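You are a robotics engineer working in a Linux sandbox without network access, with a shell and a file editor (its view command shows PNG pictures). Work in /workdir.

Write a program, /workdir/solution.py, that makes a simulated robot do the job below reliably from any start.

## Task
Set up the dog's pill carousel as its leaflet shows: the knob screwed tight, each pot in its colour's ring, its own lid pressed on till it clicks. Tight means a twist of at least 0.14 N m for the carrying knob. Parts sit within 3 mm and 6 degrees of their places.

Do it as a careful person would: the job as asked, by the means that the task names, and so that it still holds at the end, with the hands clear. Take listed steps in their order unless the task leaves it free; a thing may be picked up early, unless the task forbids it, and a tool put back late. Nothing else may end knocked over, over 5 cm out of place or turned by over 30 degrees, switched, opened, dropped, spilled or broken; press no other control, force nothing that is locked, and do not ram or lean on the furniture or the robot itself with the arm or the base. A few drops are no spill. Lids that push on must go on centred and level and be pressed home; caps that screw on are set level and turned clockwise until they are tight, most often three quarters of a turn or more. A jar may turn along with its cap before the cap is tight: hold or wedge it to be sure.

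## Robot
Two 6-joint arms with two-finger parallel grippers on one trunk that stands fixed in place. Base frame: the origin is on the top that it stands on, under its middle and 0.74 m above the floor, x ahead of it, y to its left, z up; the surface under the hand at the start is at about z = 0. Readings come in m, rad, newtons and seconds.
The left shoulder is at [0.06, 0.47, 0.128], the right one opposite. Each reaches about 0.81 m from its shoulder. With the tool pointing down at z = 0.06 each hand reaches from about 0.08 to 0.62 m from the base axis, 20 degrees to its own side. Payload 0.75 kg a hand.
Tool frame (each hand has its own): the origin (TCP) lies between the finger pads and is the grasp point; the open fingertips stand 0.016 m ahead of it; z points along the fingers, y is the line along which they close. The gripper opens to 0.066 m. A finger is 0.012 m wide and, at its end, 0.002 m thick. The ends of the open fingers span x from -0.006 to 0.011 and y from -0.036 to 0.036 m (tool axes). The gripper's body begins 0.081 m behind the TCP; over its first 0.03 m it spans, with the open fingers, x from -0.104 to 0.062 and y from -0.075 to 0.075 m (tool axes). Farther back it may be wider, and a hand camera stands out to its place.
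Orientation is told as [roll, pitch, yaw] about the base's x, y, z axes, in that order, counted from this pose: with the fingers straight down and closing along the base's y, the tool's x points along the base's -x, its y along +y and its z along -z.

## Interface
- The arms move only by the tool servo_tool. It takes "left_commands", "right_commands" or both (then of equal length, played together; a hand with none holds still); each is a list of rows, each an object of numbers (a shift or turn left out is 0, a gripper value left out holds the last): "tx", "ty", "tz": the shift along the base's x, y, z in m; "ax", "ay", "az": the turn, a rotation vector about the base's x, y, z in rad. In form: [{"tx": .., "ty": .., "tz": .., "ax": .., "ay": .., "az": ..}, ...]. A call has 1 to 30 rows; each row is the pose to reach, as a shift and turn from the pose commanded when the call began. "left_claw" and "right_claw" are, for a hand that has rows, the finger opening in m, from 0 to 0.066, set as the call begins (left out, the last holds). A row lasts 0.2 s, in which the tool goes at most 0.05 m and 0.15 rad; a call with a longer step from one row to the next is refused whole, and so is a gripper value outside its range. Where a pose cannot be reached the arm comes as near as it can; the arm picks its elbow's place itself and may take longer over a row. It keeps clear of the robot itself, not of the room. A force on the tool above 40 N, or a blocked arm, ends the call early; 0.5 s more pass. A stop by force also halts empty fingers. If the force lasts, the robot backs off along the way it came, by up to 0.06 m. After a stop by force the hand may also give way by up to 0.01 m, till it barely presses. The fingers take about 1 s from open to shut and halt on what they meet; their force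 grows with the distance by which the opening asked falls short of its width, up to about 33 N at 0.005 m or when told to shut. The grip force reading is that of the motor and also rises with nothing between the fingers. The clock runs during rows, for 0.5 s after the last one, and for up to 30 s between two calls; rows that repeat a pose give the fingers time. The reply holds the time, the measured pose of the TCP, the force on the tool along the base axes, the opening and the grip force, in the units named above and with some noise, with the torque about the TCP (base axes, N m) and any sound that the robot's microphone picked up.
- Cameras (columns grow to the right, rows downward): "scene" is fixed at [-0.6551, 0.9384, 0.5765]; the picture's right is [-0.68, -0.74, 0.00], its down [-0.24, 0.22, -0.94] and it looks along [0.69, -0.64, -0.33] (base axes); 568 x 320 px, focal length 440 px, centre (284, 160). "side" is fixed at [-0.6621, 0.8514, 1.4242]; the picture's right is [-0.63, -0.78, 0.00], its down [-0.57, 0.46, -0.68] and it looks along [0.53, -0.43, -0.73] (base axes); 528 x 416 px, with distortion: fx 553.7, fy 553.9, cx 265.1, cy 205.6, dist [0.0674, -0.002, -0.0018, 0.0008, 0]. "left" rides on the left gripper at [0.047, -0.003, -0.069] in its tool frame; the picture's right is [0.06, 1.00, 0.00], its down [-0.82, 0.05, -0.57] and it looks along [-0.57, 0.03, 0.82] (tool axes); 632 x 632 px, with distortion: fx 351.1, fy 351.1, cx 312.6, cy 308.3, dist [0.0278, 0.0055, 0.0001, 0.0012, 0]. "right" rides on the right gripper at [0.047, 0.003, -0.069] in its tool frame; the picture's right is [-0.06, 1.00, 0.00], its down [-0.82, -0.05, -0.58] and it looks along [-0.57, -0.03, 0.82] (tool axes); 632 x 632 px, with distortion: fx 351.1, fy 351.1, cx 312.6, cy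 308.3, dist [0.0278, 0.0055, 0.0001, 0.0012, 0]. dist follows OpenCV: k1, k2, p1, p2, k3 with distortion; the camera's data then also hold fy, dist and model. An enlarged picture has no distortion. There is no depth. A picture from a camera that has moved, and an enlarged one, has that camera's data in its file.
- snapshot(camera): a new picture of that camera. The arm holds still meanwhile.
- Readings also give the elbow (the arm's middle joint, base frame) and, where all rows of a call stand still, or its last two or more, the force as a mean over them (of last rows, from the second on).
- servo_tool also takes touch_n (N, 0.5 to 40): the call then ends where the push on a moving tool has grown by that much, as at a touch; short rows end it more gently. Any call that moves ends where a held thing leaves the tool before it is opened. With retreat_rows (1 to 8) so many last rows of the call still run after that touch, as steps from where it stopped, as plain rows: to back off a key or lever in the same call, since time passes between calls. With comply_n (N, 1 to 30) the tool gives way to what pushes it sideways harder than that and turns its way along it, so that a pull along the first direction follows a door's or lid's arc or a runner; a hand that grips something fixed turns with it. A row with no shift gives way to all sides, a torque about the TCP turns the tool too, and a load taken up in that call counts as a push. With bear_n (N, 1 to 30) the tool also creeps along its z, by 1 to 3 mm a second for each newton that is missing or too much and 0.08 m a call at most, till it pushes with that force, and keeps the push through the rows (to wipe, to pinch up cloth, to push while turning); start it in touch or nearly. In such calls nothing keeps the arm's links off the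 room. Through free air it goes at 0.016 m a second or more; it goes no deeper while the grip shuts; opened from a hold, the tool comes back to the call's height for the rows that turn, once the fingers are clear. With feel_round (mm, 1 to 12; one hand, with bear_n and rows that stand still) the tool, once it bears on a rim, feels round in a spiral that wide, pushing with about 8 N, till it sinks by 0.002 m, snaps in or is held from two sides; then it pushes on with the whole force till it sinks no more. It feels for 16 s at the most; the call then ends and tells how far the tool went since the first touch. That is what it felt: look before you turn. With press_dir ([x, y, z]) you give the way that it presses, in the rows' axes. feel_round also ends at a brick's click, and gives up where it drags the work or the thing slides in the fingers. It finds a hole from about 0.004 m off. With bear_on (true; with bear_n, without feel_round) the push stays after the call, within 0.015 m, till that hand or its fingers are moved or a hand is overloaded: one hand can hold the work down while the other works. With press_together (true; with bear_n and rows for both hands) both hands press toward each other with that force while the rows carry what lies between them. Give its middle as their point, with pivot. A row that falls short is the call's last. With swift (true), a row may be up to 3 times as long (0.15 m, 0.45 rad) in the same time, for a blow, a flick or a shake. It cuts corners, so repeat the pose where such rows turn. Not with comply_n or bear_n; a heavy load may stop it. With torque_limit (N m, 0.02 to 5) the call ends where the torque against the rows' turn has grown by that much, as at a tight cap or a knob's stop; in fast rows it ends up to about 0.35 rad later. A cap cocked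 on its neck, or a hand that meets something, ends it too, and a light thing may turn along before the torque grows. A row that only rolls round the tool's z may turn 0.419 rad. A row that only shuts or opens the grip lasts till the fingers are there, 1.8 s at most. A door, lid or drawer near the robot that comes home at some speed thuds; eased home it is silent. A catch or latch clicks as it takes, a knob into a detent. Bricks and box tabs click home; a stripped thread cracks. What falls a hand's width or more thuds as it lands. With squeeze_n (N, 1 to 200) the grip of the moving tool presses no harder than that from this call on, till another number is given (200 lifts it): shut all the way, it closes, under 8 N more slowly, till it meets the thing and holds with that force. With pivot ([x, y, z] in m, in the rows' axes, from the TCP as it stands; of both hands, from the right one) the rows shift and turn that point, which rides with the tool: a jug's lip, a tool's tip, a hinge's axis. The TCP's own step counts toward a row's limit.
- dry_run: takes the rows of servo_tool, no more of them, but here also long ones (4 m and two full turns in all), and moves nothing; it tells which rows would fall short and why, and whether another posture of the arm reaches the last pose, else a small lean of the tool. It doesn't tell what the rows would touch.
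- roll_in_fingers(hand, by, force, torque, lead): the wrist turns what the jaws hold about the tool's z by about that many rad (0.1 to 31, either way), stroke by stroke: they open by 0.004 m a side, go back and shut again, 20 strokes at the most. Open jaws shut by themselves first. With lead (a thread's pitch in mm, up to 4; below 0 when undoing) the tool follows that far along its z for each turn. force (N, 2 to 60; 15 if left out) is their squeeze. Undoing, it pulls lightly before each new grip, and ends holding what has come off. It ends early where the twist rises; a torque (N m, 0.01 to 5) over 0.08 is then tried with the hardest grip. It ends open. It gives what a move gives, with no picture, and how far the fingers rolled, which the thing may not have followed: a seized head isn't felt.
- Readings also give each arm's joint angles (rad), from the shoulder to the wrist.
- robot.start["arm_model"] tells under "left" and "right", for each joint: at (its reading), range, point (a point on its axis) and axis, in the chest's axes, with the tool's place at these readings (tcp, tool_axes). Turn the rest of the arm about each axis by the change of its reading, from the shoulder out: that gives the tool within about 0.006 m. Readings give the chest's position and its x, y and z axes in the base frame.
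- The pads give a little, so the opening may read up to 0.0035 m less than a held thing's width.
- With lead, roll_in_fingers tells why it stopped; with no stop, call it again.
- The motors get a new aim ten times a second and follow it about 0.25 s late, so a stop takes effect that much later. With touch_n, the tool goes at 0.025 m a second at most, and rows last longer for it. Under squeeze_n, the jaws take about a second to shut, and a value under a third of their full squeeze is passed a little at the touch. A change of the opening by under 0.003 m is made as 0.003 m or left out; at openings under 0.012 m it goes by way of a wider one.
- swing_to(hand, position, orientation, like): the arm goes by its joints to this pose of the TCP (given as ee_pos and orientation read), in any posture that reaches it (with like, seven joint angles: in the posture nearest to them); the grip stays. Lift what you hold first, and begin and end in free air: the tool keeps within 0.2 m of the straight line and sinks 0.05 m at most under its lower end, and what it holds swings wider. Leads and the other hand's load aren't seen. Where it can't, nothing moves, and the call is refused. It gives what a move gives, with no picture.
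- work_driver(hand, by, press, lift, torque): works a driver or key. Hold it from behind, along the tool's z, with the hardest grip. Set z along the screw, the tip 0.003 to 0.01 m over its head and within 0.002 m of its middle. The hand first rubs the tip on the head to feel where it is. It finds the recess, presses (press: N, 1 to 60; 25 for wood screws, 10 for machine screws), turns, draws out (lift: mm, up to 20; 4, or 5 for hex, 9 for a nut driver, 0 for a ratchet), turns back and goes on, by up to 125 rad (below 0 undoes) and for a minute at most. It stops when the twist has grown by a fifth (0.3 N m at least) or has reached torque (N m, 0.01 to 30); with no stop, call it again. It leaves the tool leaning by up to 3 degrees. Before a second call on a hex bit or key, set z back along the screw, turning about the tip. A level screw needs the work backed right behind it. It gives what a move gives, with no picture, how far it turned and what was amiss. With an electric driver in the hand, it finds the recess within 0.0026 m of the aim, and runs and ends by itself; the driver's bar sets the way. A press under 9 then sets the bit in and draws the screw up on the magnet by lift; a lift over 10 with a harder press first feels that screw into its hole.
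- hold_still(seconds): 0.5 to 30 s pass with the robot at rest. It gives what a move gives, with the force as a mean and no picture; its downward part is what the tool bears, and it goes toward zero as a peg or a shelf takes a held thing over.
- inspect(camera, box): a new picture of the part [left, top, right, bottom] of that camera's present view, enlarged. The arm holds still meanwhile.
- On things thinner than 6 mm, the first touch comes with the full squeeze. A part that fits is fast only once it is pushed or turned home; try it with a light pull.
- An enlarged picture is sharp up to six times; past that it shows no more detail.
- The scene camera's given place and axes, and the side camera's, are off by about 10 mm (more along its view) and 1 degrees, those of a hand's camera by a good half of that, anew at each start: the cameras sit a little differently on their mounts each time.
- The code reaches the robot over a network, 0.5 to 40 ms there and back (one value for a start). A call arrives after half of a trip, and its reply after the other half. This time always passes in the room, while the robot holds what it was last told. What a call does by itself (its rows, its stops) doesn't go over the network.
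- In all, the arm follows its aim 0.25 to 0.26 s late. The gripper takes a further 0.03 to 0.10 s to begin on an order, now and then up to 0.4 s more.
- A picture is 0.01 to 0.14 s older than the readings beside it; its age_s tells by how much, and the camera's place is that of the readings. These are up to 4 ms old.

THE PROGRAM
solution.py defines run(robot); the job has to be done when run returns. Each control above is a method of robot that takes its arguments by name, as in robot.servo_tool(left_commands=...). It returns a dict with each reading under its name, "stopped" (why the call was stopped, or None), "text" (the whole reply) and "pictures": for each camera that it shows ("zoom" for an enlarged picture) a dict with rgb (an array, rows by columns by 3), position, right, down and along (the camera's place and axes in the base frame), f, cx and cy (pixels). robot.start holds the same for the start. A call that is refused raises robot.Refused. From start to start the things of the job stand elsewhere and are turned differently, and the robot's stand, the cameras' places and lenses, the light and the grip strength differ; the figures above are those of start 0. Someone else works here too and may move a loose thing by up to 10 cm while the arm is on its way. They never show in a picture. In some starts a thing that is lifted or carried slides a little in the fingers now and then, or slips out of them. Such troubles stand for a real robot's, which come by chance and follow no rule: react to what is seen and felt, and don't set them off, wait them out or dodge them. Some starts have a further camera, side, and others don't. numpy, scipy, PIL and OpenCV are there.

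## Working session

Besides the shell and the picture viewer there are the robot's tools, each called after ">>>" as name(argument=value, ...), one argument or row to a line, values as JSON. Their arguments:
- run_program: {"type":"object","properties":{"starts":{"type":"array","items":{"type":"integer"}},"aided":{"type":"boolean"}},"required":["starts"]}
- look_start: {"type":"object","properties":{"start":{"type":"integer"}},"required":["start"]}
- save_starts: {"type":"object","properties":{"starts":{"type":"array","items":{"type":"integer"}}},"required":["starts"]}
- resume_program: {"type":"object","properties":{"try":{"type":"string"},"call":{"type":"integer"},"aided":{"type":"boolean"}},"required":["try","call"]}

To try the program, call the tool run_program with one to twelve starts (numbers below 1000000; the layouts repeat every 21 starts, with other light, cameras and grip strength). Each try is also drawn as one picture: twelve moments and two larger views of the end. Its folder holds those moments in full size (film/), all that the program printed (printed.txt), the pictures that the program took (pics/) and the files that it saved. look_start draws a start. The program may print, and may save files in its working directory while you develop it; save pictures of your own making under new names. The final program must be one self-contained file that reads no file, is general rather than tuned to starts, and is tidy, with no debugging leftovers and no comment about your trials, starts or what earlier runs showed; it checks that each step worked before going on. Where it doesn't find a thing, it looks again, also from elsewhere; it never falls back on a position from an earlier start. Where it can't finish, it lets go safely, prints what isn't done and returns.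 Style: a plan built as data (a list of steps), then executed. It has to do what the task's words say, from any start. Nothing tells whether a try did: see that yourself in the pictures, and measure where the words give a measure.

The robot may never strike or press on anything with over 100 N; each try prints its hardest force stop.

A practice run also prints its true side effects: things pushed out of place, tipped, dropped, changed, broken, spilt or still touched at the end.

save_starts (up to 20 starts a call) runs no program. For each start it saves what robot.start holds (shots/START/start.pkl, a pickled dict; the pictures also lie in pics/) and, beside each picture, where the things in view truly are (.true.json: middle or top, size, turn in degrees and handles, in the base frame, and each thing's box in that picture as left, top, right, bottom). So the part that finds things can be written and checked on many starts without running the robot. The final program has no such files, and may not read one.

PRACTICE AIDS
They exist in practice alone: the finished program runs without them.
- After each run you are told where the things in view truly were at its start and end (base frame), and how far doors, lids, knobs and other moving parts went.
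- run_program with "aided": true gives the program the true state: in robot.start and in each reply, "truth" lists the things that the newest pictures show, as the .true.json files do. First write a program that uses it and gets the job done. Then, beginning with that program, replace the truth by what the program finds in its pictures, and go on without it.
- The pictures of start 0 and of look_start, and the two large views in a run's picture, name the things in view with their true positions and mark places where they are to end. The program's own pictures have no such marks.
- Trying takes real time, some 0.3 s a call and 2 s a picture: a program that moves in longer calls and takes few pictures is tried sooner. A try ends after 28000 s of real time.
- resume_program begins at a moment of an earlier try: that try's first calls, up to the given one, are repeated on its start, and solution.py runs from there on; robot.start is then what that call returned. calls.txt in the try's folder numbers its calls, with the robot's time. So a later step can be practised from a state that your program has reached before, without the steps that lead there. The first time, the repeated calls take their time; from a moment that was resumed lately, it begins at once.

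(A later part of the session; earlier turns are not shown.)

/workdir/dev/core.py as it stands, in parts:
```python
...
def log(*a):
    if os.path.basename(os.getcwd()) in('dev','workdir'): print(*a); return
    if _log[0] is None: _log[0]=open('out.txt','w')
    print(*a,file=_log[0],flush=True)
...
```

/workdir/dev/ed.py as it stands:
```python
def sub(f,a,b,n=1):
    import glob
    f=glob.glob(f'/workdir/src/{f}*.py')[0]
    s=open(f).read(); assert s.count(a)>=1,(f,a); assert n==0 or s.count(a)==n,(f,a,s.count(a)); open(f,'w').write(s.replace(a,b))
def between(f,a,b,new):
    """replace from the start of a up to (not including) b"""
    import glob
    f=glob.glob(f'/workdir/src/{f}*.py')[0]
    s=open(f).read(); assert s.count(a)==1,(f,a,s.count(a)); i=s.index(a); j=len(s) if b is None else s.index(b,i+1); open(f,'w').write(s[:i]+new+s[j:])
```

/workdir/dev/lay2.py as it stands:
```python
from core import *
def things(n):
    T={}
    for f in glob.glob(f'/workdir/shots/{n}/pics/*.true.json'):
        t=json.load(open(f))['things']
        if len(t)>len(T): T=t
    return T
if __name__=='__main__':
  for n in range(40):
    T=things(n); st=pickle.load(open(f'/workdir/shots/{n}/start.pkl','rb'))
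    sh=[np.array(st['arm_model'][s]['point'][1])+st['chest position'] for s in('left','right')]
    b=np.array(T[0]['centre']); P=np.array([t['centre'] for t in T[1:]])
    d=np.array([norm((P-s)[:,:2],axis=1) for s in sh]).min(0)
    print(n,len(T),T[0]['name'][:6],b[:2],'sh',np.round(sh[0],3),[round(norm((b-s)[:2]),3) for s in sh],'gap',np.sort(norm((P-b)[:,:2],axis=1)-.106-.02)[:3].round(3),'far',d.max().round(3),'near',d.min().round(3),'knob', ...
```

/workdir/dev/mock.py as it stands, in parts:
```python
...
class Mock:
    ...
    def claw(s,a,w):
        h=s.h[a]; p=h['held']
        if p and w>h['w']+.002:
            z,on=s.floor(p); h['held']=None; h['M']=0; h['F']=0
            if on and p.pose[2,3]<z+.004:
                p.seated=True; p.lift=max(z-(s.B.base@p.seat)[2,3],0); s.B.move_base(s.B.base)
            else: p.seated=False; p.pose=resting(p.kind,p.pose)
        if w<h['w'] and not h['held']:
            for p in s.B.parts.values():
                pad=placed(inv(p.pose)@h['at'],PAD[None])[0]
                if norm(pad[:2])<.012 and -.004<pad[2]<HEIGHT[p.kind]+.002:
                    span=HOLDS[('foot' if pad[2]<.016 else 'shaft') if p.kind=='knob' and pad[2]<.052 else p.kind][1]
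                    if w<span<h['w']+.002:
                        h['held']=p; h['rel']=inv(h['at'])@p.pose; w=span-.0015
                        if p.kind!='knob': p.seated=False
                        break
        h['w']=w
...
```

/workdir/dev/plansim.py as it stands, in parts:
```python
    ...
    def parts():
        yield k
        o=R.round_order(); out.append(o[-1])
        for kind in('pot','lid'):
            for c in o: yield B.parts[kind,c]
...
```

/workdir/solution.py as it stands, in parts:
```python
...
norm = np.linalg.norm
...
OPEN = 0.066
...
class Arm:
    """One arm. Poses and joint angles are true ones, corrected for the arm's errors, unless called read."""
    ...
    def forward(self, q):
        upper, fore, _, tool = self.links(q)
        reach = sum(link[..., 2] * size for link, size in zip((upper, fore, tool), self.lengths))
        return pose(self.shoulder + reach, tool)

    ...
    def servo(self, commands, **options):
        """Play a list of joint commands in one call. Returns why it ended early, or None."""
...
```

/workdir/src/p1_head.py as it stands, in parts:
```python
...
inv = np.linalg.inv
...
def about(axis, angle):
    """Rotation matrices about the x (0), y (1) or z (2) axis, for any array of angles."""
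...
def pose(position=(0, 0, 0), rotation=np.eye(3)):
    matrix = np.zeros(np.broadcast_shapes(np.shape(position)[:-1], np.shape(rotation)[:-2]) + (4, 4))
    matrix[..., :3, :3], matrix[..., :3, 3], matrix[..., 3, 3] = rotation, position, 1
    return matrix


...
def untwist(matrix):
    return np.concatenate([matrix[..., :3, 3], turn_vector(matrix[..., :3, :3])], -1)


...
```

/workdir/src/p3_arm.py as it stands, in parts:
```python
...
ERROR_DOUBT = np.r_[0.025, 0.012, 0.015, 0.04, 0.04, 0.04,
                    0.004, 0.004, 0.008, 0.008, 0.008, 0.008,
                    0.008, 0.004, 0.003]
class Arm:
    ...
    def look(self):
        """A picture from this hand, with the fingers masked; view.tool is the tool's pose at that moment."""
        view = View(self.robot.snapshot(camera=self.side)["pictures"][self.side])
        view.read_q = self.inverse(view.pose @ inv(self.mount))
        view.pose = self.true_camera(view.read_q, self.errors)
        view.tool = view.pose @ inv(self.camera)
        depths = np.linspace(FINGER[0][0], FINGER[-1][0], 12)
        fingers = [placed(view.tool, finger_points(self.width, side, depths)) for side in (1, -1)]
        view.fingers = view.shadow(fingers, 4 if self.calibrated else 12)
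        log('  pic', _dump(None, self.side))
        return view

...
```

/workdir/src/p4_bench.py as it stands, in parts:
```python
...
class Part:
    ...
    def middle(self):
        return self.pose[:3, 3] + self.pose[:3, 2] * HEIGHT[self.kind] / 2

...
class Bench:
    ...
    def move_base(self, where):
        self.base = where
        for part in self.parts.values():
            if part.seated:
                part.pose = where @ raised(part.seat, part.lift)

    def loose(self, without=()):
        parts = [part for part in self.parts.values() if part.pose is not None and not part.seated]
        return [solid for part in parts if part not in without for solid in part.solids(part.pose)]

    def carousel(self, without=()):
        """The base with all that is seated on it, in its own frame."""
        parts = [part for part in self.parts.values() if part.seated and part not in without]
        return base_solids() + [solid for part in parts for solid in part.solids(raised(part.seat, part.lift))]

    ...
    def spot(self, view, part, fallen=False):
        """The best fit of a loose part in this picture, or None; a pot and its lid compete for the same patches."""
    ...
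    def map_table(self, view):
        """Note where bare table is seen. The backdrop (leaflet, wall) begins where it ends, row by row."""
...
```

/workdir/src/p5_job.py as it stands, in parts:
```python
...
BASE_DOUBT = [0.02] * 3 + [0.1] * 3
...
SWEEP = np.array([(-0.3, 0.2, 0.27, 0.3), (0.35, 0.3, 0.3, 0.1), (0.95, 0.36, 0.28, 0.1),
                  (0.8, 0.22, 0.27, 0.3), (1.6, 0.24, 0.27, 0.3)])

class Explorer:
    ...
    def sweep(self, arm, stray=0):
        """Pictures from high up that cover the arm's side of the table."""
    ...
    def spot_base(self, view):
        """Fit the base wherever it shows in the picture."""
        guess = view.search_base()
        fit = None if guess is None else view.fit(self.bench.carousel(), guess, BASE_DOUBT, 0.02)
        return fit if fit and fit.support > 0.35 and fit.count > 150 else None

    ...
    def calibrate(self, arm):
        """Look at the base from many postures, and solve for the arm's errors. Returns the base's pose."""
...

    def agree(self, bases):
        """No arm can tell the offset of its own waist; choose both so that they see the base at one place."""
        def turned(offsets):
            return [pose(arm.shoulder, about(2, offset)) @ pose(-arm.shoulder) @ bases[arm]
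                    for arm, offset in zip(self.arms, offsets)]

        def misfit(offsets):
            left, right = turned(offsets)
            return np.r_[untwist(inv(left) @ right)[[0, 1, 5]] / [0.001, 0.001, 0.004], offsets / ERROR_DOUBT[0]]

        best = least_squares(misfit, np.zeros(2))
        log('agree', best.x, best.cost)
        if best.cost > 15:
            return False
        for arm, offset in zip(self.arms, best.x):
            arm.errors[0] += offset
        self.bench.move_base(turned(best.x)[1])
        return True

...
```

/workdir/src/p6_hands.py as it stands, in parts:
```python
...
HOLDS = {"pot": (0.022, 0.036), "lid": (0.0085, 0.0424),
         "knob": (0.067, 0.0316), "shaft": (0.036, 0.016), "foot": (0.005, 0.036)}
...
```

```bash
cd /workdir/dev; cat ed.py; cat build.py; cat hooks.py; cat mm.sh; wc -l mock.py; cat mock.py
```

```text
def sub(f,a,b,n=1):
    import glob
    f=glob.glob(f'/workdir/src/{f}*.py')[0]
    s=open(f).read(); assert s.count(a)>=1,(f,a); assert n==0 or s.count(a)==n,(f,a,s.count(a)); open(f,'w').write(s.replace(a,b))
def between(f,a,b,new):
    """replace from the start of a up to (not including) b"""
    import glob
    f=glob.glob(f'/workdir/src/{f}*.py')[0]
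    s=open(f).read(); assert s.count(a)==1,(f,a,s.count(a)); i=s.index(a); j=len(s) if b is None else s.index(b,i+1); open(f,'w').write(s[:i]+new+s[j:])
"""build.py [final]: concatenate src into solution.py; the dev build keeps the log lines"""
import glob,re,sys,ast
final=len(sys.argv)>1
text='\n\n\n'.join(open(f).read().strip('\n') for f in sorted(glob.glob('/workdir/src/p*.py')))+'\n'
if final:
    text=''.join(l for l in text.splitlines(True) if not re.search(r'(^|\W)log\(',l))
else:
    text+='\n\n'+open('/workdir/dev/hooks.py').read()
ast.parse(text)
open('/workdir/solution.py','w').write(text)
print(len(text.splitlines()),'lines; longest',max(map(len,text.splitlines())))
import pickle as _pickle
_out, _jobs, _calls = [], [], [0]
def log(*a):
    if not _out: _out.append(open('out.txt','w')); np.set_printoptions(linewidth=200,suppress=True)
    if isinstance(a[0],str) and a[0]=='  pic': print(f'  #{a[1]}',end='',file=_out[0])
    else: print(*a,file=_out[0],flush=True)
def _state(job):
    B=job.bench; key={id(p):k for k,p in B.parts.items()}
    arms=[dict({k:getattr(a,k) for k in 'mount shoulder lengths errors calibrated opening in_hand span command bias band way adrift'.split()},load=key.get(id(a.load)),reply={k:v for k,v in a.reply.items() if k not in('pictures','text','truth','arm_model')}) for a in job.arms]
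    return dict(arms=arms,base=B.base,backdrop=B.backdrop,bare=B.bare,parts={k:dict(vars(p)) for k,p in B.parts.items()},shaken=job.shaken)
def _restore(job,s):
    B=job.bench; B.base,B.backdrop,B.bare,job.shaken=s['base'],s['backdrop'],s['bare'],s['shaken']
    for k,d in s['parts'].items(): vars(B.parts[k]).update(d)
    for a,d in zip(job.arms,s['arms']): vars(a).update(d); a.load=B.parts.get(d['load'])
def _dump(job,tag):
    if job is not None: _jobs[:]=[job]
    if _jobs and _calls[0]>=0:
        with open('states.pkl','ab') as f: _pickle.dump((_calls[0],tag,_state(_jobs[0])),f)
    return _calls[0]
class _Counted:
    def __init__(s,robot): s._r=robot; s.start=robot.start; s.Refused=robot.Refused
    def __getattr__(s,k):
        def call(**kw):
            _calls[0]+=1
            return getattr(s._r,k)(**kw)
        return call
_run=run
def run(robot): _run(_Counted(robot))
#!/bin/bash
# mm.sh rate seed starts...
r=$1; s=$2; shift 2
printf '%s\n' "$@" | xargs -P2 -I{} sh -c "OMP_NUM_THREADS=1 timeout 900 python mock.py {} $r $s > mo/m{}_$s.txt 2>&1"
for n in "$@"; do echo "== $n"; grep -E "TROUBLE|RESULT|Error|>>>|Not done" mo/m${n}_$s.txt | cut -c1-170 | head -${H:-30}; done
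148 mock.py
"""mock.py START [fault rate] [seed]: run the plan on a crude kinematic stand-in, to shake out Python errors"""
import sys
from core import *
from lay2 import things
RGB=dict(red=(200,30,30),orange=(225,105,25),yellow=(220,190,40),green=(40,150,60),blue=(40,90,200),purple=(120,55,180),pink=(225,125,175),white=(222,222,218),grey=(100,102,106))
class Mock:
    class Refused(Exception): pass
    def __init__(s,n,rate=0,seed=0):
        s.start=pickle.load(open(f'/workdir/shots/{n}/start.pkl','rb')); T=things(n); s.rate=rate; s.rng=np.random.default_rng(seed)
        s.k={a:Arm(s,a) for a in('left','right')}; s.B=B=Bench([a.shoulder for a in s.k.values()])
        B.base=pose(np.array(T[0]['centre'])*[1,1,0],about(2,np.radians(T[0]['yaw'])))
        for p,t in zip(B.parts.values(),T[1:]):
            c=np.array(t['centre']); p.pose=pose(c*[1,1,0]) if p.kind!='knob' else lying('knob',c,np.radians(t['yaw']))
        s.h={a:dict(cmd=k.read_pose(),at=k.read_pose(),w=OPEN,held=None,F=0.,M=0.) for a,k in s.k.items()}; s.clock=0; s.heard=None
    def reply(s,stopped=None):
        r=dict(stopped=stopped,clock=round(s.clock,1),text='')
        if s.heard: r['heard']=s.heard; s.heard=None
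        for a,h in s.h.items():
            r[a+'_ee_pos']=h['at'][:3,3].round(4).tolist(); r[a+'_orientation']=Rotation.from_matrix(h['at'][:3,:3]@FINGERS_DOWN).as_euler('xyz').round(4).tolist()
            r[a+'_grip_width']=h['w']; r[a+'_contact_force']=[0,0,round(h['F'],1)]; r[a+'_moment']=[0,0,h['M']]; r[a+'_joint angles']=[0]*7
        return r
    def floor(s,p):
        B=s.B; seat=B.base@p.seat; off=norm((p.pose-seat)[:2,3])
        if tilt(p.pose)<.2 and off<.003: return seat[2,3]+dict(pot=0,lid=0 if p.clicked else .002,knob=p.lift if p.seated else .0073)[p.kind],True
        if tilt(p.pose)<.2 and off<.03: return seat[2,3]+ENTRY[p.kind],False
        return resting(p.kind,p.pose)[2,3],False
    def go(s,a,T):
        h=s.h[a]; h['cmd']=T; p=h['held']; push=0; before=h['at']
        k=s.k[a]; q=k.inverse(T); lv=.306*np.sin(q[1])+.25*np.sin(q[1]+q[2]); q=q+[0,.044*lv,.011*np.sin(q[1]+q[2]),0,0,0]; fr=np.array([.004,.024*lv,.006,.001,.001,.003]); h['q']=q=np.clip(h.get('q',q),q-fr,q+fr); T=k.forward(q)
        J=(steps(T,k.forward(q+1e-5*np.eye(6)))/1e-5)[:,2] if k.reaches(T) else np.ones(6); give=J/JOINT_STIFFNESS; K=1/(J@give)
        if p:
            z,on=s.floor(p); inside=on and p.pose[2,3]<(s.B.base@p.seat)[2,3]+ENTRY[p.kind]-.001; was=p.pose
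            p.pose=T@h['rel']
            if inside and p.pose[2,3]<(s.B.base@p.seat)[2,3]+ENTRY[p.kind]:
                p.pose=pose(np.r_[was[:2,3],p.pose[2,3]],swing(p.pose[:3,2],UP)@p.pose[:3,:3]); T=p.pose@inv(h['rel'])
            z,on=s.floor(p)
            if p.kind=='knob' and on and p.pose[2,3]<z+.001:
                d=-turn_vector(T[:3,:3]@before[:3,:3].T)[2]
                if not p.seated: p.lift=.0073
                p.seated=True
                if d>1e-4:
                    p.lift-=d*PITCH/6.283; h['M']=.08+max(0,-p.lift)/PITCH*6.283*3; z=BASE_TOP+p.lift
            push=max(z-p.pose[2,3],0)
            if p.kind=='lid' and on and push*K>17 and not p.clicked: p.clicked=True; s.heard='snap'; push-=.002
        elif h['w']<.01:
            tip=placed(T,TIP[None])[0]
            for q in s.B.parts.values():
                if q.kind=='lid' and norm((tip-q.middle)[:2])<.02:
                    push=max(q.pose[2,3]+HEIGHT['lid']-tip[2],0)
                    if q.seated and not q.clicked and push*K>17: q.clicked=True; q.lift=0; s.heard='snap'; s.B.move_base(s.B.base); push-=.002
            for c in COLOURS:
                d=(tip-(s.B.base@ring_pose(c))[:3,3])*[1,1,0]
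                if tip[2]<RING_TOP and .012<norm(d)<.03 and s.inring==c: s.B.move_base(pose(d-.012*unit(d))@s.B.base)
                elif tip[2]<RING_TOP and norm(d)<.012: s.inring=c
        h['at']=raised(T,push); h['F']=push*K
        if p: p.pose=h['at']@h['rel']
    inring=None
    def claw(s,a,w):
        h=s.h[a]; p=h['held']
        if p and w>h['w']+.002:
            z,on=s.floor(p); h['held']=None; h['M']=0; h['F']=0
            if on and p.pose[2,3]<z+.004:
                p.seated=True; p.lift=max(z-(s.B.base@p.seat)[2,3],0); s.B.move_base(s.B.base)
            else: p.seated=False; p.pose=resting(p.kind,p.pose)
        if w<h['w'] and not h['held']:
            for p in s.B.parts.values():
                pad=placed(inv(p.pose)@h['at'],PAD[None])[0]
                if norm(pad[:2])<.012 and -.004<pad[2]<HEIGHT[p.kind]+.002:
                    span=HOLDS['shaft' if p.kind=='knob' and pad[2]<.052 else p.kind][1]
                    if w<span<h['w']+.002:
                        h['held']=p; h['rel']=inv(h['at'])@p.pose; w=span-.0015
                        if p.kind!='knob': p.seated=False
                        break
        h['w']=w
    def fault(s,a,far):
        h=s.h[a]; p=h['held']; g=s.rng
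        if not far or g.random()>s.rate: return
        if p and not p.seated:
            if g.random()<.5:
                h['rel']=pose([g.normal(0,.002),0,g.uniform(0,.003)])@h['rel']; log('\n>>> slide',p)
            else:
                m=p.middle+np.r_[g.normal(0,.01,2),0]
                for _ in range(200):
                    if min(distance_to(x,m*[1,1,0]+UP*.01) for x in s.B.solids([p]))>(.05 if p.kind=='knob' else .032): break
                    m=m+np.r_[g.normal(0,.02,2),0]
                how=g.choice(['up','side','over']) if p.kind!='knob' else 'side'
                if how=='side' and p.kind=='lid' or how=='over' and p.kind=='lid': how='up'
                p.pose=resting(p.kind,centred(p.kind,m,np.eye(3) if how=='up' else FINGERS_DOWN)) if how!='side' else lying(p.kind,m,g.uniform(0,6.3))
                h['held']=None; h['w']=0.; s.heard='thud'; log('\n>>> drop',p,how,m.round(3))
        elif g.random()<.25:
            loose=[q for q in s.B.parts.values() if not q.seated and all(x['held'] is not q for x in s.h.values())]
            q=loose[g.integers(len(loose))] if loose and g.random()<.8 else None
            for _ in range(100):
                d=about(2,g.uniform(0,6.3))@[g.uniform(.03,.09),0,0]
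                if q is None:
                    c=s.B.base[:3,3]+d
                    if all(distance_to(x,c+UP*.01)>.115 for x in s.B.loose()) and .25<c[0]<.46: s.B.move_base(pose(d)@s.B.base@pose(rotation=about(2,g.normal(0,.3)))); log('\n>>> base moved',d.round(3)); break
                elif min(distance_to(x,q.middle+d) for x in s.B.solids([q])+s.B.fixtures)>(.06 if q.kind=='knob' else .04) and .08<(q.middle+d)[0]<.52: q.pose=pose(d)@q.pose; log('\n>>> moved',q,d.round(3)); break
    def servo_tool(s,left_commands=None,right_commands=None,left_claw=None,right_claw=None,torque_limit=None,bear_n=None,**o):
        a='left' if left_commands else 'right'; rows=left_commands or right_commands; h=s.h[a]; T0=h['cmd']
        R=np.array([[r[k] for k in ROW_KEYS] for r in rows]); assert 1<=len(R)<=30 and np.isfinite(R).all()
        Ts=pose(T0[:3,3]+R[:,:3],turn(R[:,3:])@T0[:3,:3]); d=untwist(inv(np.r_[T0[None],Ts[:-1]])@Ts)
        if norm(d[:,:3],axis=1).max()>.05 or (norm(d[:,3:],axis=1)>np.where(norm(d[:,3:5],axis=1)<.003,.419,.15)).any(): raise s.Refused(f'long row {d.round(3)}')
        w=left_claw if a=='left' else right_claw
        if w is not None: assert 0<=w<=.066; s.claw(a,w)
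        M0=h['M']
        for i,T in enumerate(Ts):
            s.clock+=.2; s.go(a,T)
            if i==5: s.fault(a,norm(R[-1,:3])>.08)
            if torque_limit and h['M']-M0>torque_limit: return s.reply('the torque grew')
        if bear_n:
            for _ in range(80):
                if h['F']<bear_n: s.go(a,raised(h['cmd'],-.001))
            h['cmd']=h['at']
        s.clock+=.5
        return s.reply()
    def swing_to(s,hand,position,orientation,like):
        s.go(hand,pose(position,Rotation.from_euler('xyz',orientation).as_matrix()@FINGERS_DOWN)); return s.reply()
    def snapshot(s,camera):
        p=dict(s.start['pictures'][camera]); C=s.h[camera]['at']@s.k[camera].mount
        p.update(position=C[:3,3],right=C[:3,0],down=C[:3,1],along=C[:3,2]); v=View.__new__(View); v.pose=C
        v.focal=np.array([p['f'],p['fy']]); v.centre=np.array([p['cx'],p['cy']]); v.distortion=np.array(p['dist'])
        im=np.full((1264,1264,3),(190,190,195),np.uint8); eye=C[:3,3]
        def fill(pts,c):
            l=v.local(pts); l=l[l[:,2]>.01]
            if len(l)>2: cv2.fillConvexPoly(im,cv2.convexHull(((v.distort(l)*2+.5)*8).round().astype(np.int32)),[int(x) for x in c],cv2.LINE_8,3)
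        for x in np.arange(-.3,.65,.05):
            for y in np.arange(-1,1,.05): fill(np.array([[x+i,y+j,0] for i in(0,.051) for j in(0,.051)]),(175,125,80))
        B=s.B; fill(placed(B.base,rim_points(DISC,120)),RGB['white']); items=[]
        for c in COLOURS: items.append((B.base@ring_pose(c),0,'ring',c,None))
        for q in B.parts.values(): items.append((q.pose,dict(pot=1,lid=2,knob=1)[q.kind],q.kind,q.colour,q))
        held=[h['held'] for h in s.h.values()]
        for T,o,kind,c,q in sorted(items,key=lambda i:(i[1]>0,i[4] in held and i[4] is not None and i[0][2,3]>.07,-round(norm((i[0][:3,3]-eye)[:2]),2),i[1])):
            col=np.array(RGB[c])
            if kind=='ring': fill(placed(T,rim_points(RING,60)),col*.8); fill(placed(T,rim_points([(RING_TOP,.0218)],60)),col); fill(placed(T,rim_points([(RING_TOP,.0185)],60)),col*.5); continue
            face=(eye-T[:3,3])@T[:3,2]>HEIGHT[kind]/2
            for pr in SHAPES[kind]:
                if kind=='pot' and q.seated: pr=[(.012,.018)]+pr[2:]
                fill(placed(T,rim_points(pr,60)),col*dict(pot=.92,lid=1.05,knob=1)[kind])
            if kind!='knob' and (kind=='pot')==face: fill(placed(T,rim_points([(HEIGHT[kind]*face,.015)],60)),col*.45)
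        for side in(1,-1): fill(placed(s.h[camera]['at'],finger_points(s.h[camera]['w'],side,np.linspace(.016,-.081,12))),(12,12,12))
        p['rgb']=cv2.resize(im,(632,632),interpolation=cv2.INTER_AREA); s.last=p['rgb']
        return dict(s.reply(),pictures={camera:p})
if __name__=='__main__':
    a=sys.argv; M=Mock(int(a[1]),float(a[2]) if len(a)>2 else 0,int(a[3]) if len(a)>3 else 0); t0=time.time()
    import core; core.log=log=lambda *x: None if isinstance(x[0],str) and x[0]=='  pic' else print(*x,flush=True)
    core._run(M)
    print('RESULT',a[1:],[str(p) for p in M.B.parts.values() if not(p.seated and p.lift<.001)],round(M.clock),round(time.time()-t0))
```

```bash
cd /workdir/dev; cat core.py; python - <<'E'
from ed import *
between('p5','    def agree(self, bases):',None,'''    def agree(self, bases, tolerance):
        """No arm can tell the offset of its own waist; choose both so that they see the base at one place."""
        def turned(offsets):
            return [pose(arm.shoulder, about(2, offset)) @ pose(-arm.shoulder) @ bases[arm]
                    for arm, offset in zip(self.arms, offsets)]

        def misfit(offsets):
            left, right = turned(offsets)
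            return np.r_[untwist(inv(left) @ right)[[0, 1, 5]] / [0.001, 0.001, 0.004], offsets / ERROR_DOUBT[0]]

        best = least_squares(misfit, np.zeros(2))
        log('agree', best.x, best.cost)
        if best.cost > tolerance:
            return False
        for arm, offset in zip(self.arms, best.x):
            arm.errors[0] += offset
        self.bench.move_base(turned(best.x)[1])
        return True

    def calibrate_arms(self):
        """Calibrate each arm, and once more if they disagree, as they do when the base is moved in between."""
        left, right = self.arms
        bases = {left: self.calibrate(left)}
        for arm, tolerance in ((right, 15), (left, 40), (right, np.inf)):
            bases[arm] = self.calibrate(arm)
            if self.agree(bases, tolerance):
                return

    def survey(self):
        """Look the table over, again if any part is missing; note where it is bare and where the loose parts are."""
        self.bench.bare[:] = 0
        best = {}
        for stray in (0, 1, 1):
            for view in chain(*(self.sweep(arm, stray) for arm in self.arms[::-1])):
                self.bench.map_table(view)
                for key, part in self.bench.parts.items():
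                    fit = None if part.seated else self.bench.spot(view, part)
                    if fit and fit.support * fit.count ** 0.25 > best.get(key, 0):
                        best[key], part.pose = fit.support * fit.count ** 0.25, fit.pose
            log(self.bench.base[:3, 3].round(4), [(str(p), None if p.pose is None else p.middle.round(3).tolist()) for p in self.bench.parts.values()])
            if all(part.pose is not None for part in self.bench.parts.values()):
                return
''')
sub('p5','(1.6, 0.24, 0.27, 0.3)])','(1.5, 0.24, 0.27, 0.3), (2.1, 0.24, 0.27, 0.45)])')
sub('p5','view.fit(self.bench.carousel(), guess, BASE_DOUBT, 0.02)','view.fit(self.bench.carousel(), guess, BASE_DOUBT, 0.02, self.bench.loose())')
sub('p3','''        view.tool = view.pose @ inv(self.camera)
''','''        view.tool = view.pose @ inv(self.camera)
        if self.load:
            self.load.pose = view.tool @ self.in_hand
''')
E
grep -n "others" ../src/p2_vision.py
```

```text
import glob,pickle,time,os
_log=[None]
def log(*a):
    if os.path.basename(os.getcwd()) in('dev','workdir'): print(*a); return
    if _log[0] is None: _log[0]=open('out.txt','w')
    print(*a,file=_log[0],flush=True)
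for _f in sorted(glob.glob('/workdir/src/p*.py')): exec(compile(open(_f).read(),_f,'exec'))
_log0=log; exec(open('/workdir/dev/hooks.py').read())
if os.path.basename(os.getcwd()) in('dev','workdir'): log=_log0; _calls[0]=-1
np.set_printoptions(linewidth=200,suppress=True)
import json
def loadpic(f):
    p=json.load(open(f[:-4]+'.json')); p['rgb']=cv2.imread(f)[:,:,::-1].copy(); return p
class Replay:
    def __init__(s,n): s.start=pickle.load(open(f'/workdir/shots/{n}/start.pkl','rb')) if os.path.exists(f'/workdir/shots/{n}') else None
    def snapshot(s,camera): return {'pictures':{camera:s.pic}}
def overlay(v,solids,col=(0,255,255),im=None,k=1):
    if im is None: im=cv2.resize((v.image*255).astype(np.uint8),None,fx=k,fy=k,interpolation=cv2.INTER_CUBIC)
    for s in solids:
        p,_=v.outline(s)
        if len(p): cv2.polylines(im,[((v.pixels(p)*k+(k-1)/2)*16).round().astype(np.int32)],True,col,1,cv2.LINE_AA,4)
    return im
def states(run):
    out=[]
    with open(f'/workdir/runs/{run}/states.pkl','rb') as f:
        while True:
            try: out.append(pickle.load(f))
            except Exception: return out
def startof(run): return int(run.split('start')[1].split('_')[0])
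def job_at(run,s):
    R=Job(Replay(startof(run) if startof(run)<100 else startof(run)%21)); _restore(R,s)
    return R
def picfile(run,call):
    import pp
    return next(f for n,t,f in pp.pics(run)[1] if n==call)
def replay(run,call):
    """(job, arm, view) as they were at the picture of that call"""
    n,side,s=next(x for x in states(run) if x[0]==call and x[1] in('left','right'))
    R=job_at(run,s); arm=R.arms[side=='right']; arm.robot.pic=loadpic(picfile(run,call))
    return R,arm,arm.look()
def rep(arm,tag=''):
    r=arm.reply; s=arm.side
    log(' ',tag,'t',r['clock'],'p',(arm.pose[:3,3]*1000).round(1),'F',r[s+'_contact_force'],'M',r[s+'_moment'],'w',arm.width,r['stopped'],r.get('heard'))
def resumed(robot,run,call):
    """rebuild the controller at a resumed moment (a STEP line's call number)"""
    s=[x for x in states(run) if x[0]==call][-1][2]
    R=job_at(run,s); _calls[0]=0; _jobs[:]=[R]
    for a in R.arms: a.robot=_Counted(robot); a.reply=robot.start if a.side+'_ee_pos' in robot.start else a.reply
    return R
122:    def match(self, solids, others, reach):
137:            for other in solids + others:
152:    def fit(self, solids, guess, doubt, search, others=()):
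156:        away (m) edges are first looked for, and others are known solids that may hide the body.
162:            points, normals, edges, leeway, shares, count = self.match(shifted(where, solids), list(others), reach)
```

```bash
cd /workdir/dev; python - <<'E'
s=open('mock.py').read()
s=s.replace("span=HOLDS['shaft' if p.kind=='knob' and pad[2]<.052 else p.kind][1]","span=HOLDS[('foot' if pad[2]<.016 else 'shaft') if p.kind=='knob' and pad[2]<.052 else p.kind][1]")
open('mock.py','w').write(s)
E
nproc; time ./mm.sh 0.1 1 2 10 12 14 19 18
```

```text
2
== 2
>>> drop the knob side [ 0.348 -0.47   0.133]
TROUBLE screw the knob tight the knob has slipped 215.7 
>>> drop the purple pot up [0.174 0.041 0.166]
TROUBLE seat the purple pot the purple pot has slipped 513.8 
>>> drop the red pot side [ 0.222 -0.036  0.098]
TROUBLE seat the red pot the red pot has slipped 613.4 
RESULT ['2', '0.1', '1'] [] 1158 73
== 10
>>> drop the purple pot over [ 0.138 -0.172  0.083]
TROUBLE seat the purple pot the purple pot has slipped 443.5 
>>> drop the yellow lid up [ 0.194 -0.19   0.092]
TROUBLE press the yellow lid on the yellow lid has slipped 1014.7 
>>> base moved [ 0.075 -0.021  0.   ]
TROUBLE press the blue lid on the base is not where it was 1129.0 
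>>> base moved [-0.023  0.027  0.   ]
RESULT ['10', '0.1', '1'] [] 1199 73
== 12
>>> drop the blue pot over [0.177 0.035 0.127]
TROUBLE seat the blue pot the blue pot has slipped 441.7 
>>> slide the green pot
>>> slide the pink lid
RESULT ['12', '0.1', '1'] [] 1154 63
== 14
>>> drop the orange pot up [-0.063  0.23   0.205]
TROUBLE seat the orange pot the orange pot has slipped 565.3 
TROUBLE seat the orange pot the right arm has no clear way 609.0 
TROUBLE seat the orange pot the orange pot is not where it was 631.0 
>>> drop the orange pot side [ 0.057 -0.034  0.179]
TROUBLE seat the orange pot the orange pot has slipped 696.8 
TROUBLE seat the orange pot the orange pot is not where it was 711.3 
TROUBLE seat the orange pot there is no good grip on the orange pot 731.7 
>>> slide the green pot
>>> slide the pink lid
Not done: seat the orange pot; press the orange lid on; check the orange pot and lid
RESULT ['14', '0.1', '1'] ['the orange pot', 'the orange lid'] 1185 77
== 19
>>> drop the orange pot over [-0.07   0.257  0.208]
TROUBLE seat the orange pot the orange pot has slipped 621.0 
TROUBLE seat the orange pot the orange pot is not where it was 659.4 
>>> drop the orange pot up [0.407 0.071 0.102]
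TROUBLE seat the orange pot the orange pot has slipped 735.8 
RESULT ['19', '0.1', '1'] [] 1245 65
== 18
>>> drop the pink lid up [ 0.366 -0.291  0.08 ]
TROUBLE press the pink lid on the pink lid has slipped 837.6 
>>> drop the orange lid up [ 0.392 -0.304  0.139]
TROUBLE press the orange lid on the orange lid has slipped 932.1 
RESULT ['18', '0.1', '1'] [] 1211 65
real	3m37.129s
user	6m29.979s
sys	0m5.332s
```

```bash
cd /workdir/dev; grep -n -B12 -A3 ">>> drop the orange pot" mo/m14_1.txt | cut -c1-330 | head -60; grep -n -B12 -A3 ">>> drop the orange pot over" mo/m19_1.txt | cut -c1-330 | head -30
```

```text
190-  seat the red pot 1.0 58 [ 0.   0.1  0.4 -1.1  1.7 -0. ] True
191-STEP seat the orange pot -1
192-  ideal right 0.78
193-the orange pot relay left 0.0 lean 0.0 at [-0.103  0.174  0.017] to [ 0.321 -0.002  0.032] q [[-2.07, 0.35, 1.89, -0.0, 0.91, 0.02], [-1.07, 0.95, 0.87, 0.0, 1.32, -0.02]] t 509.4
194-  refit 1.0 122 [-0.5  1.3  0.1  0.  -0.1  0. ]
195-    settle [ 0.2 -0.  -0.1] 0.2
196-  refit 1.0 167 [-0.  -0.  -0.2  0.1  0.4  0. ]
197-    settle [ 0.1 -0.1 -0. ] 0.1
198-  at grip [-0.   0.1  0.  -0.1  0.   0.4] 0.066
199-  refit 1.0 106 [-0.  -0.  -0.  -0.3 -0.2  0. ]
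200-  held 1.0 1.0 106 [ 0.  -0.   0.  -1.1  0.1  0. ] 0.034499999999999996
201-
202:>>> drop the orange pot up [-0.063  0.23   0.205]
203-  !! left 564.4 thud None [-1.07  0.92  0.72 -0.    1.5  -0.02]
204-  held 0.0 0.0 85 [-0.  0.  0.  0. -0.  0.] 0.0
205-seat the orange pot: the orange pot has slipped
--
242-  let go [110.2  58.   31.9] [-0.  -0.   1.9 -0.  -0.  -0. ] 0.066
243-  lifted [ 0.1  0.  -0.5  0.  -1.   0. ]
244-  ideal right 0.78
245-the orange pot direct right 0.78 lean 0.0 at [0.11  0.06  0.017] to [ 0.212 -0.145  0.052] q [[1.48, 0.93, 0.9, -0.0, 1.31, 0.09], [1.13, 0.36, 1.79, 0.0, 1.0, -0.65]] t 649.1
246-  refit 1.0 123 [-0.1  0.1  0.1  0.1 -0.6  0. ]
247-    settle [ 0.2  0.1 -0.3] 0.2
248-  refit 1.0 167 [ 0.   0.  -0.2  0.4  0.5  0. ]
249-    settle [ 0.3  0.  -0.1] 0.3
250-  at grip [-0.1 -0.2  0.1  0.5 -0.  -0.5] 0.066
251-  refit 1.0 108 [ 0.  -0.  -0.   0.1  0.  -0. ]
252-  held 1.0 1.0 108 [ 0.   0.  -0.  -0.1 -0.2 -0. ] 0.034499999999999996
253-
254:>>> drop the orange pot side [ 0.057 -0.034  0.179]
255-  !! right 696.8 thud None [ 1.13  0.29  1.71 -0.    1.15 -0.64]
256-  held 0.0 0.0 40 [-0.  0.  0. -0. -0.  0.] 0.0
257-seat the orange pot: the orange pot has slipped
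217-  seat the red pot 1.0 57 [-0.   0.   0.3  1.4 -0.6 -0. ] True
218-STEP seat the orange pot -1
219-  ideal right 0.78
220-the orange pot direct left 1.16 lean 0.0 at [-0.028  0.322  0.017] to [ 0.212 -0.066  0.052] q [[-2.11, -0.17, 2.46, 0.0, 0.85, -0.01], [-1.29, 1.02, 0.68, -0.0, 1.44, 2.32]] t 598.7
221-  refit 1.0 121 [-0.1  0.1 -0.1 -0.3 -0.3  0. ]
222-    settle [-0.   0.1 -0.2] 0.1
223-  refit 1.0 166 [-0.  -0.  -0.2  0.3  0.4 -0. ]
224-    settle [-0. -0.  0.] 0.0
225-  at grip [-0.  -0.  -0.  -0.4  0.1  0.7] 0.066
226-  refit 1.0 107 [-0.  -0.   0.  -0.   0.5  0. ]
227-  held 1.0 1.0 107 [-0.   0.   0.  -1.3  1.6  0. ] 0.034499999999999996
228-
229:>>> drop the orange pot over [-0.07   0.257  0.208]
230-  !! left 619.3 thud None [-1.3   0.65  0.75  0.    1.74  2.32]
231-  held 0.0 0.0 42 [ 0.  0.  0. -0. -0.  0.] 0.0
232-seat the orange pot: the orange pot has slipped
```

```bash
cd /workdir/dev; cat > inject.py <<'E'
# dev only: let the load go in mid-carry, to exercise the recovery
import zlib as _zlib
_play, _dropped, _rng = Arm.play, {}, []
_CHANCE, _MOST = dict(knob=0.7, pot=0.15, lid=0.3), dict(knob=1, pot=1, lid=2)
def _faulty(self, commands):
    if not _rng: _rng.append(np.random.default_rng(_zlib.crc32(self.robot.start['pictures']['left']['rgb'].tobytes())))
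    g, p = _rng[0], self.load
    far = norm((self.forward(np.asarray(commands)[-1]) - self.forward(self.command))[:2, 3]) > 0.06
    if p is not None and far and len(commands) > 5 and self.holding and _dropped.get(p.kind, 0) < _MOST[p.kind] and g.random() < _CHANCE[p.kind]:
        _dropped[p.kind] = _dropped.get(p.kind, 0) + 1
        k = int(g.integers(1, len(commands) - 1))
        _play(self, commands[:k])
        log('>>> drop', p, (self.pose @ self.in_hand)[:3, 3].round(3), (self.pose @ self.in_hand)[:3, 2].round(2))
        self.servo(list(commands[k:k + 1]) * 3, **{self.side + '_claw': min(self.width + 0.008, OPEN)})
        self.servo(list(commands[k:k + 1]) * 3, **{self.side + '_claw': 0.0})
        commands = commands[k:]
    _play(self, commands)
Arm.play = _faulty
E
python - <<'E'
s=open('build.py').read()
s=s.replace("final=len(sys.argv)>1","final='final' in sys.argv")
s=s.replace("ast.parse(text)","if 'inject' in sys.argv: text+='\\n\\n'+open('/workdir/dev/inject.py').read()\nast.parse(text)")
open('build.py','w').write(s)
E
cd ..; cp solution.py dev/solution_034.py; python dev/build.py inject
```

```text
1940 lines; longest 342
```

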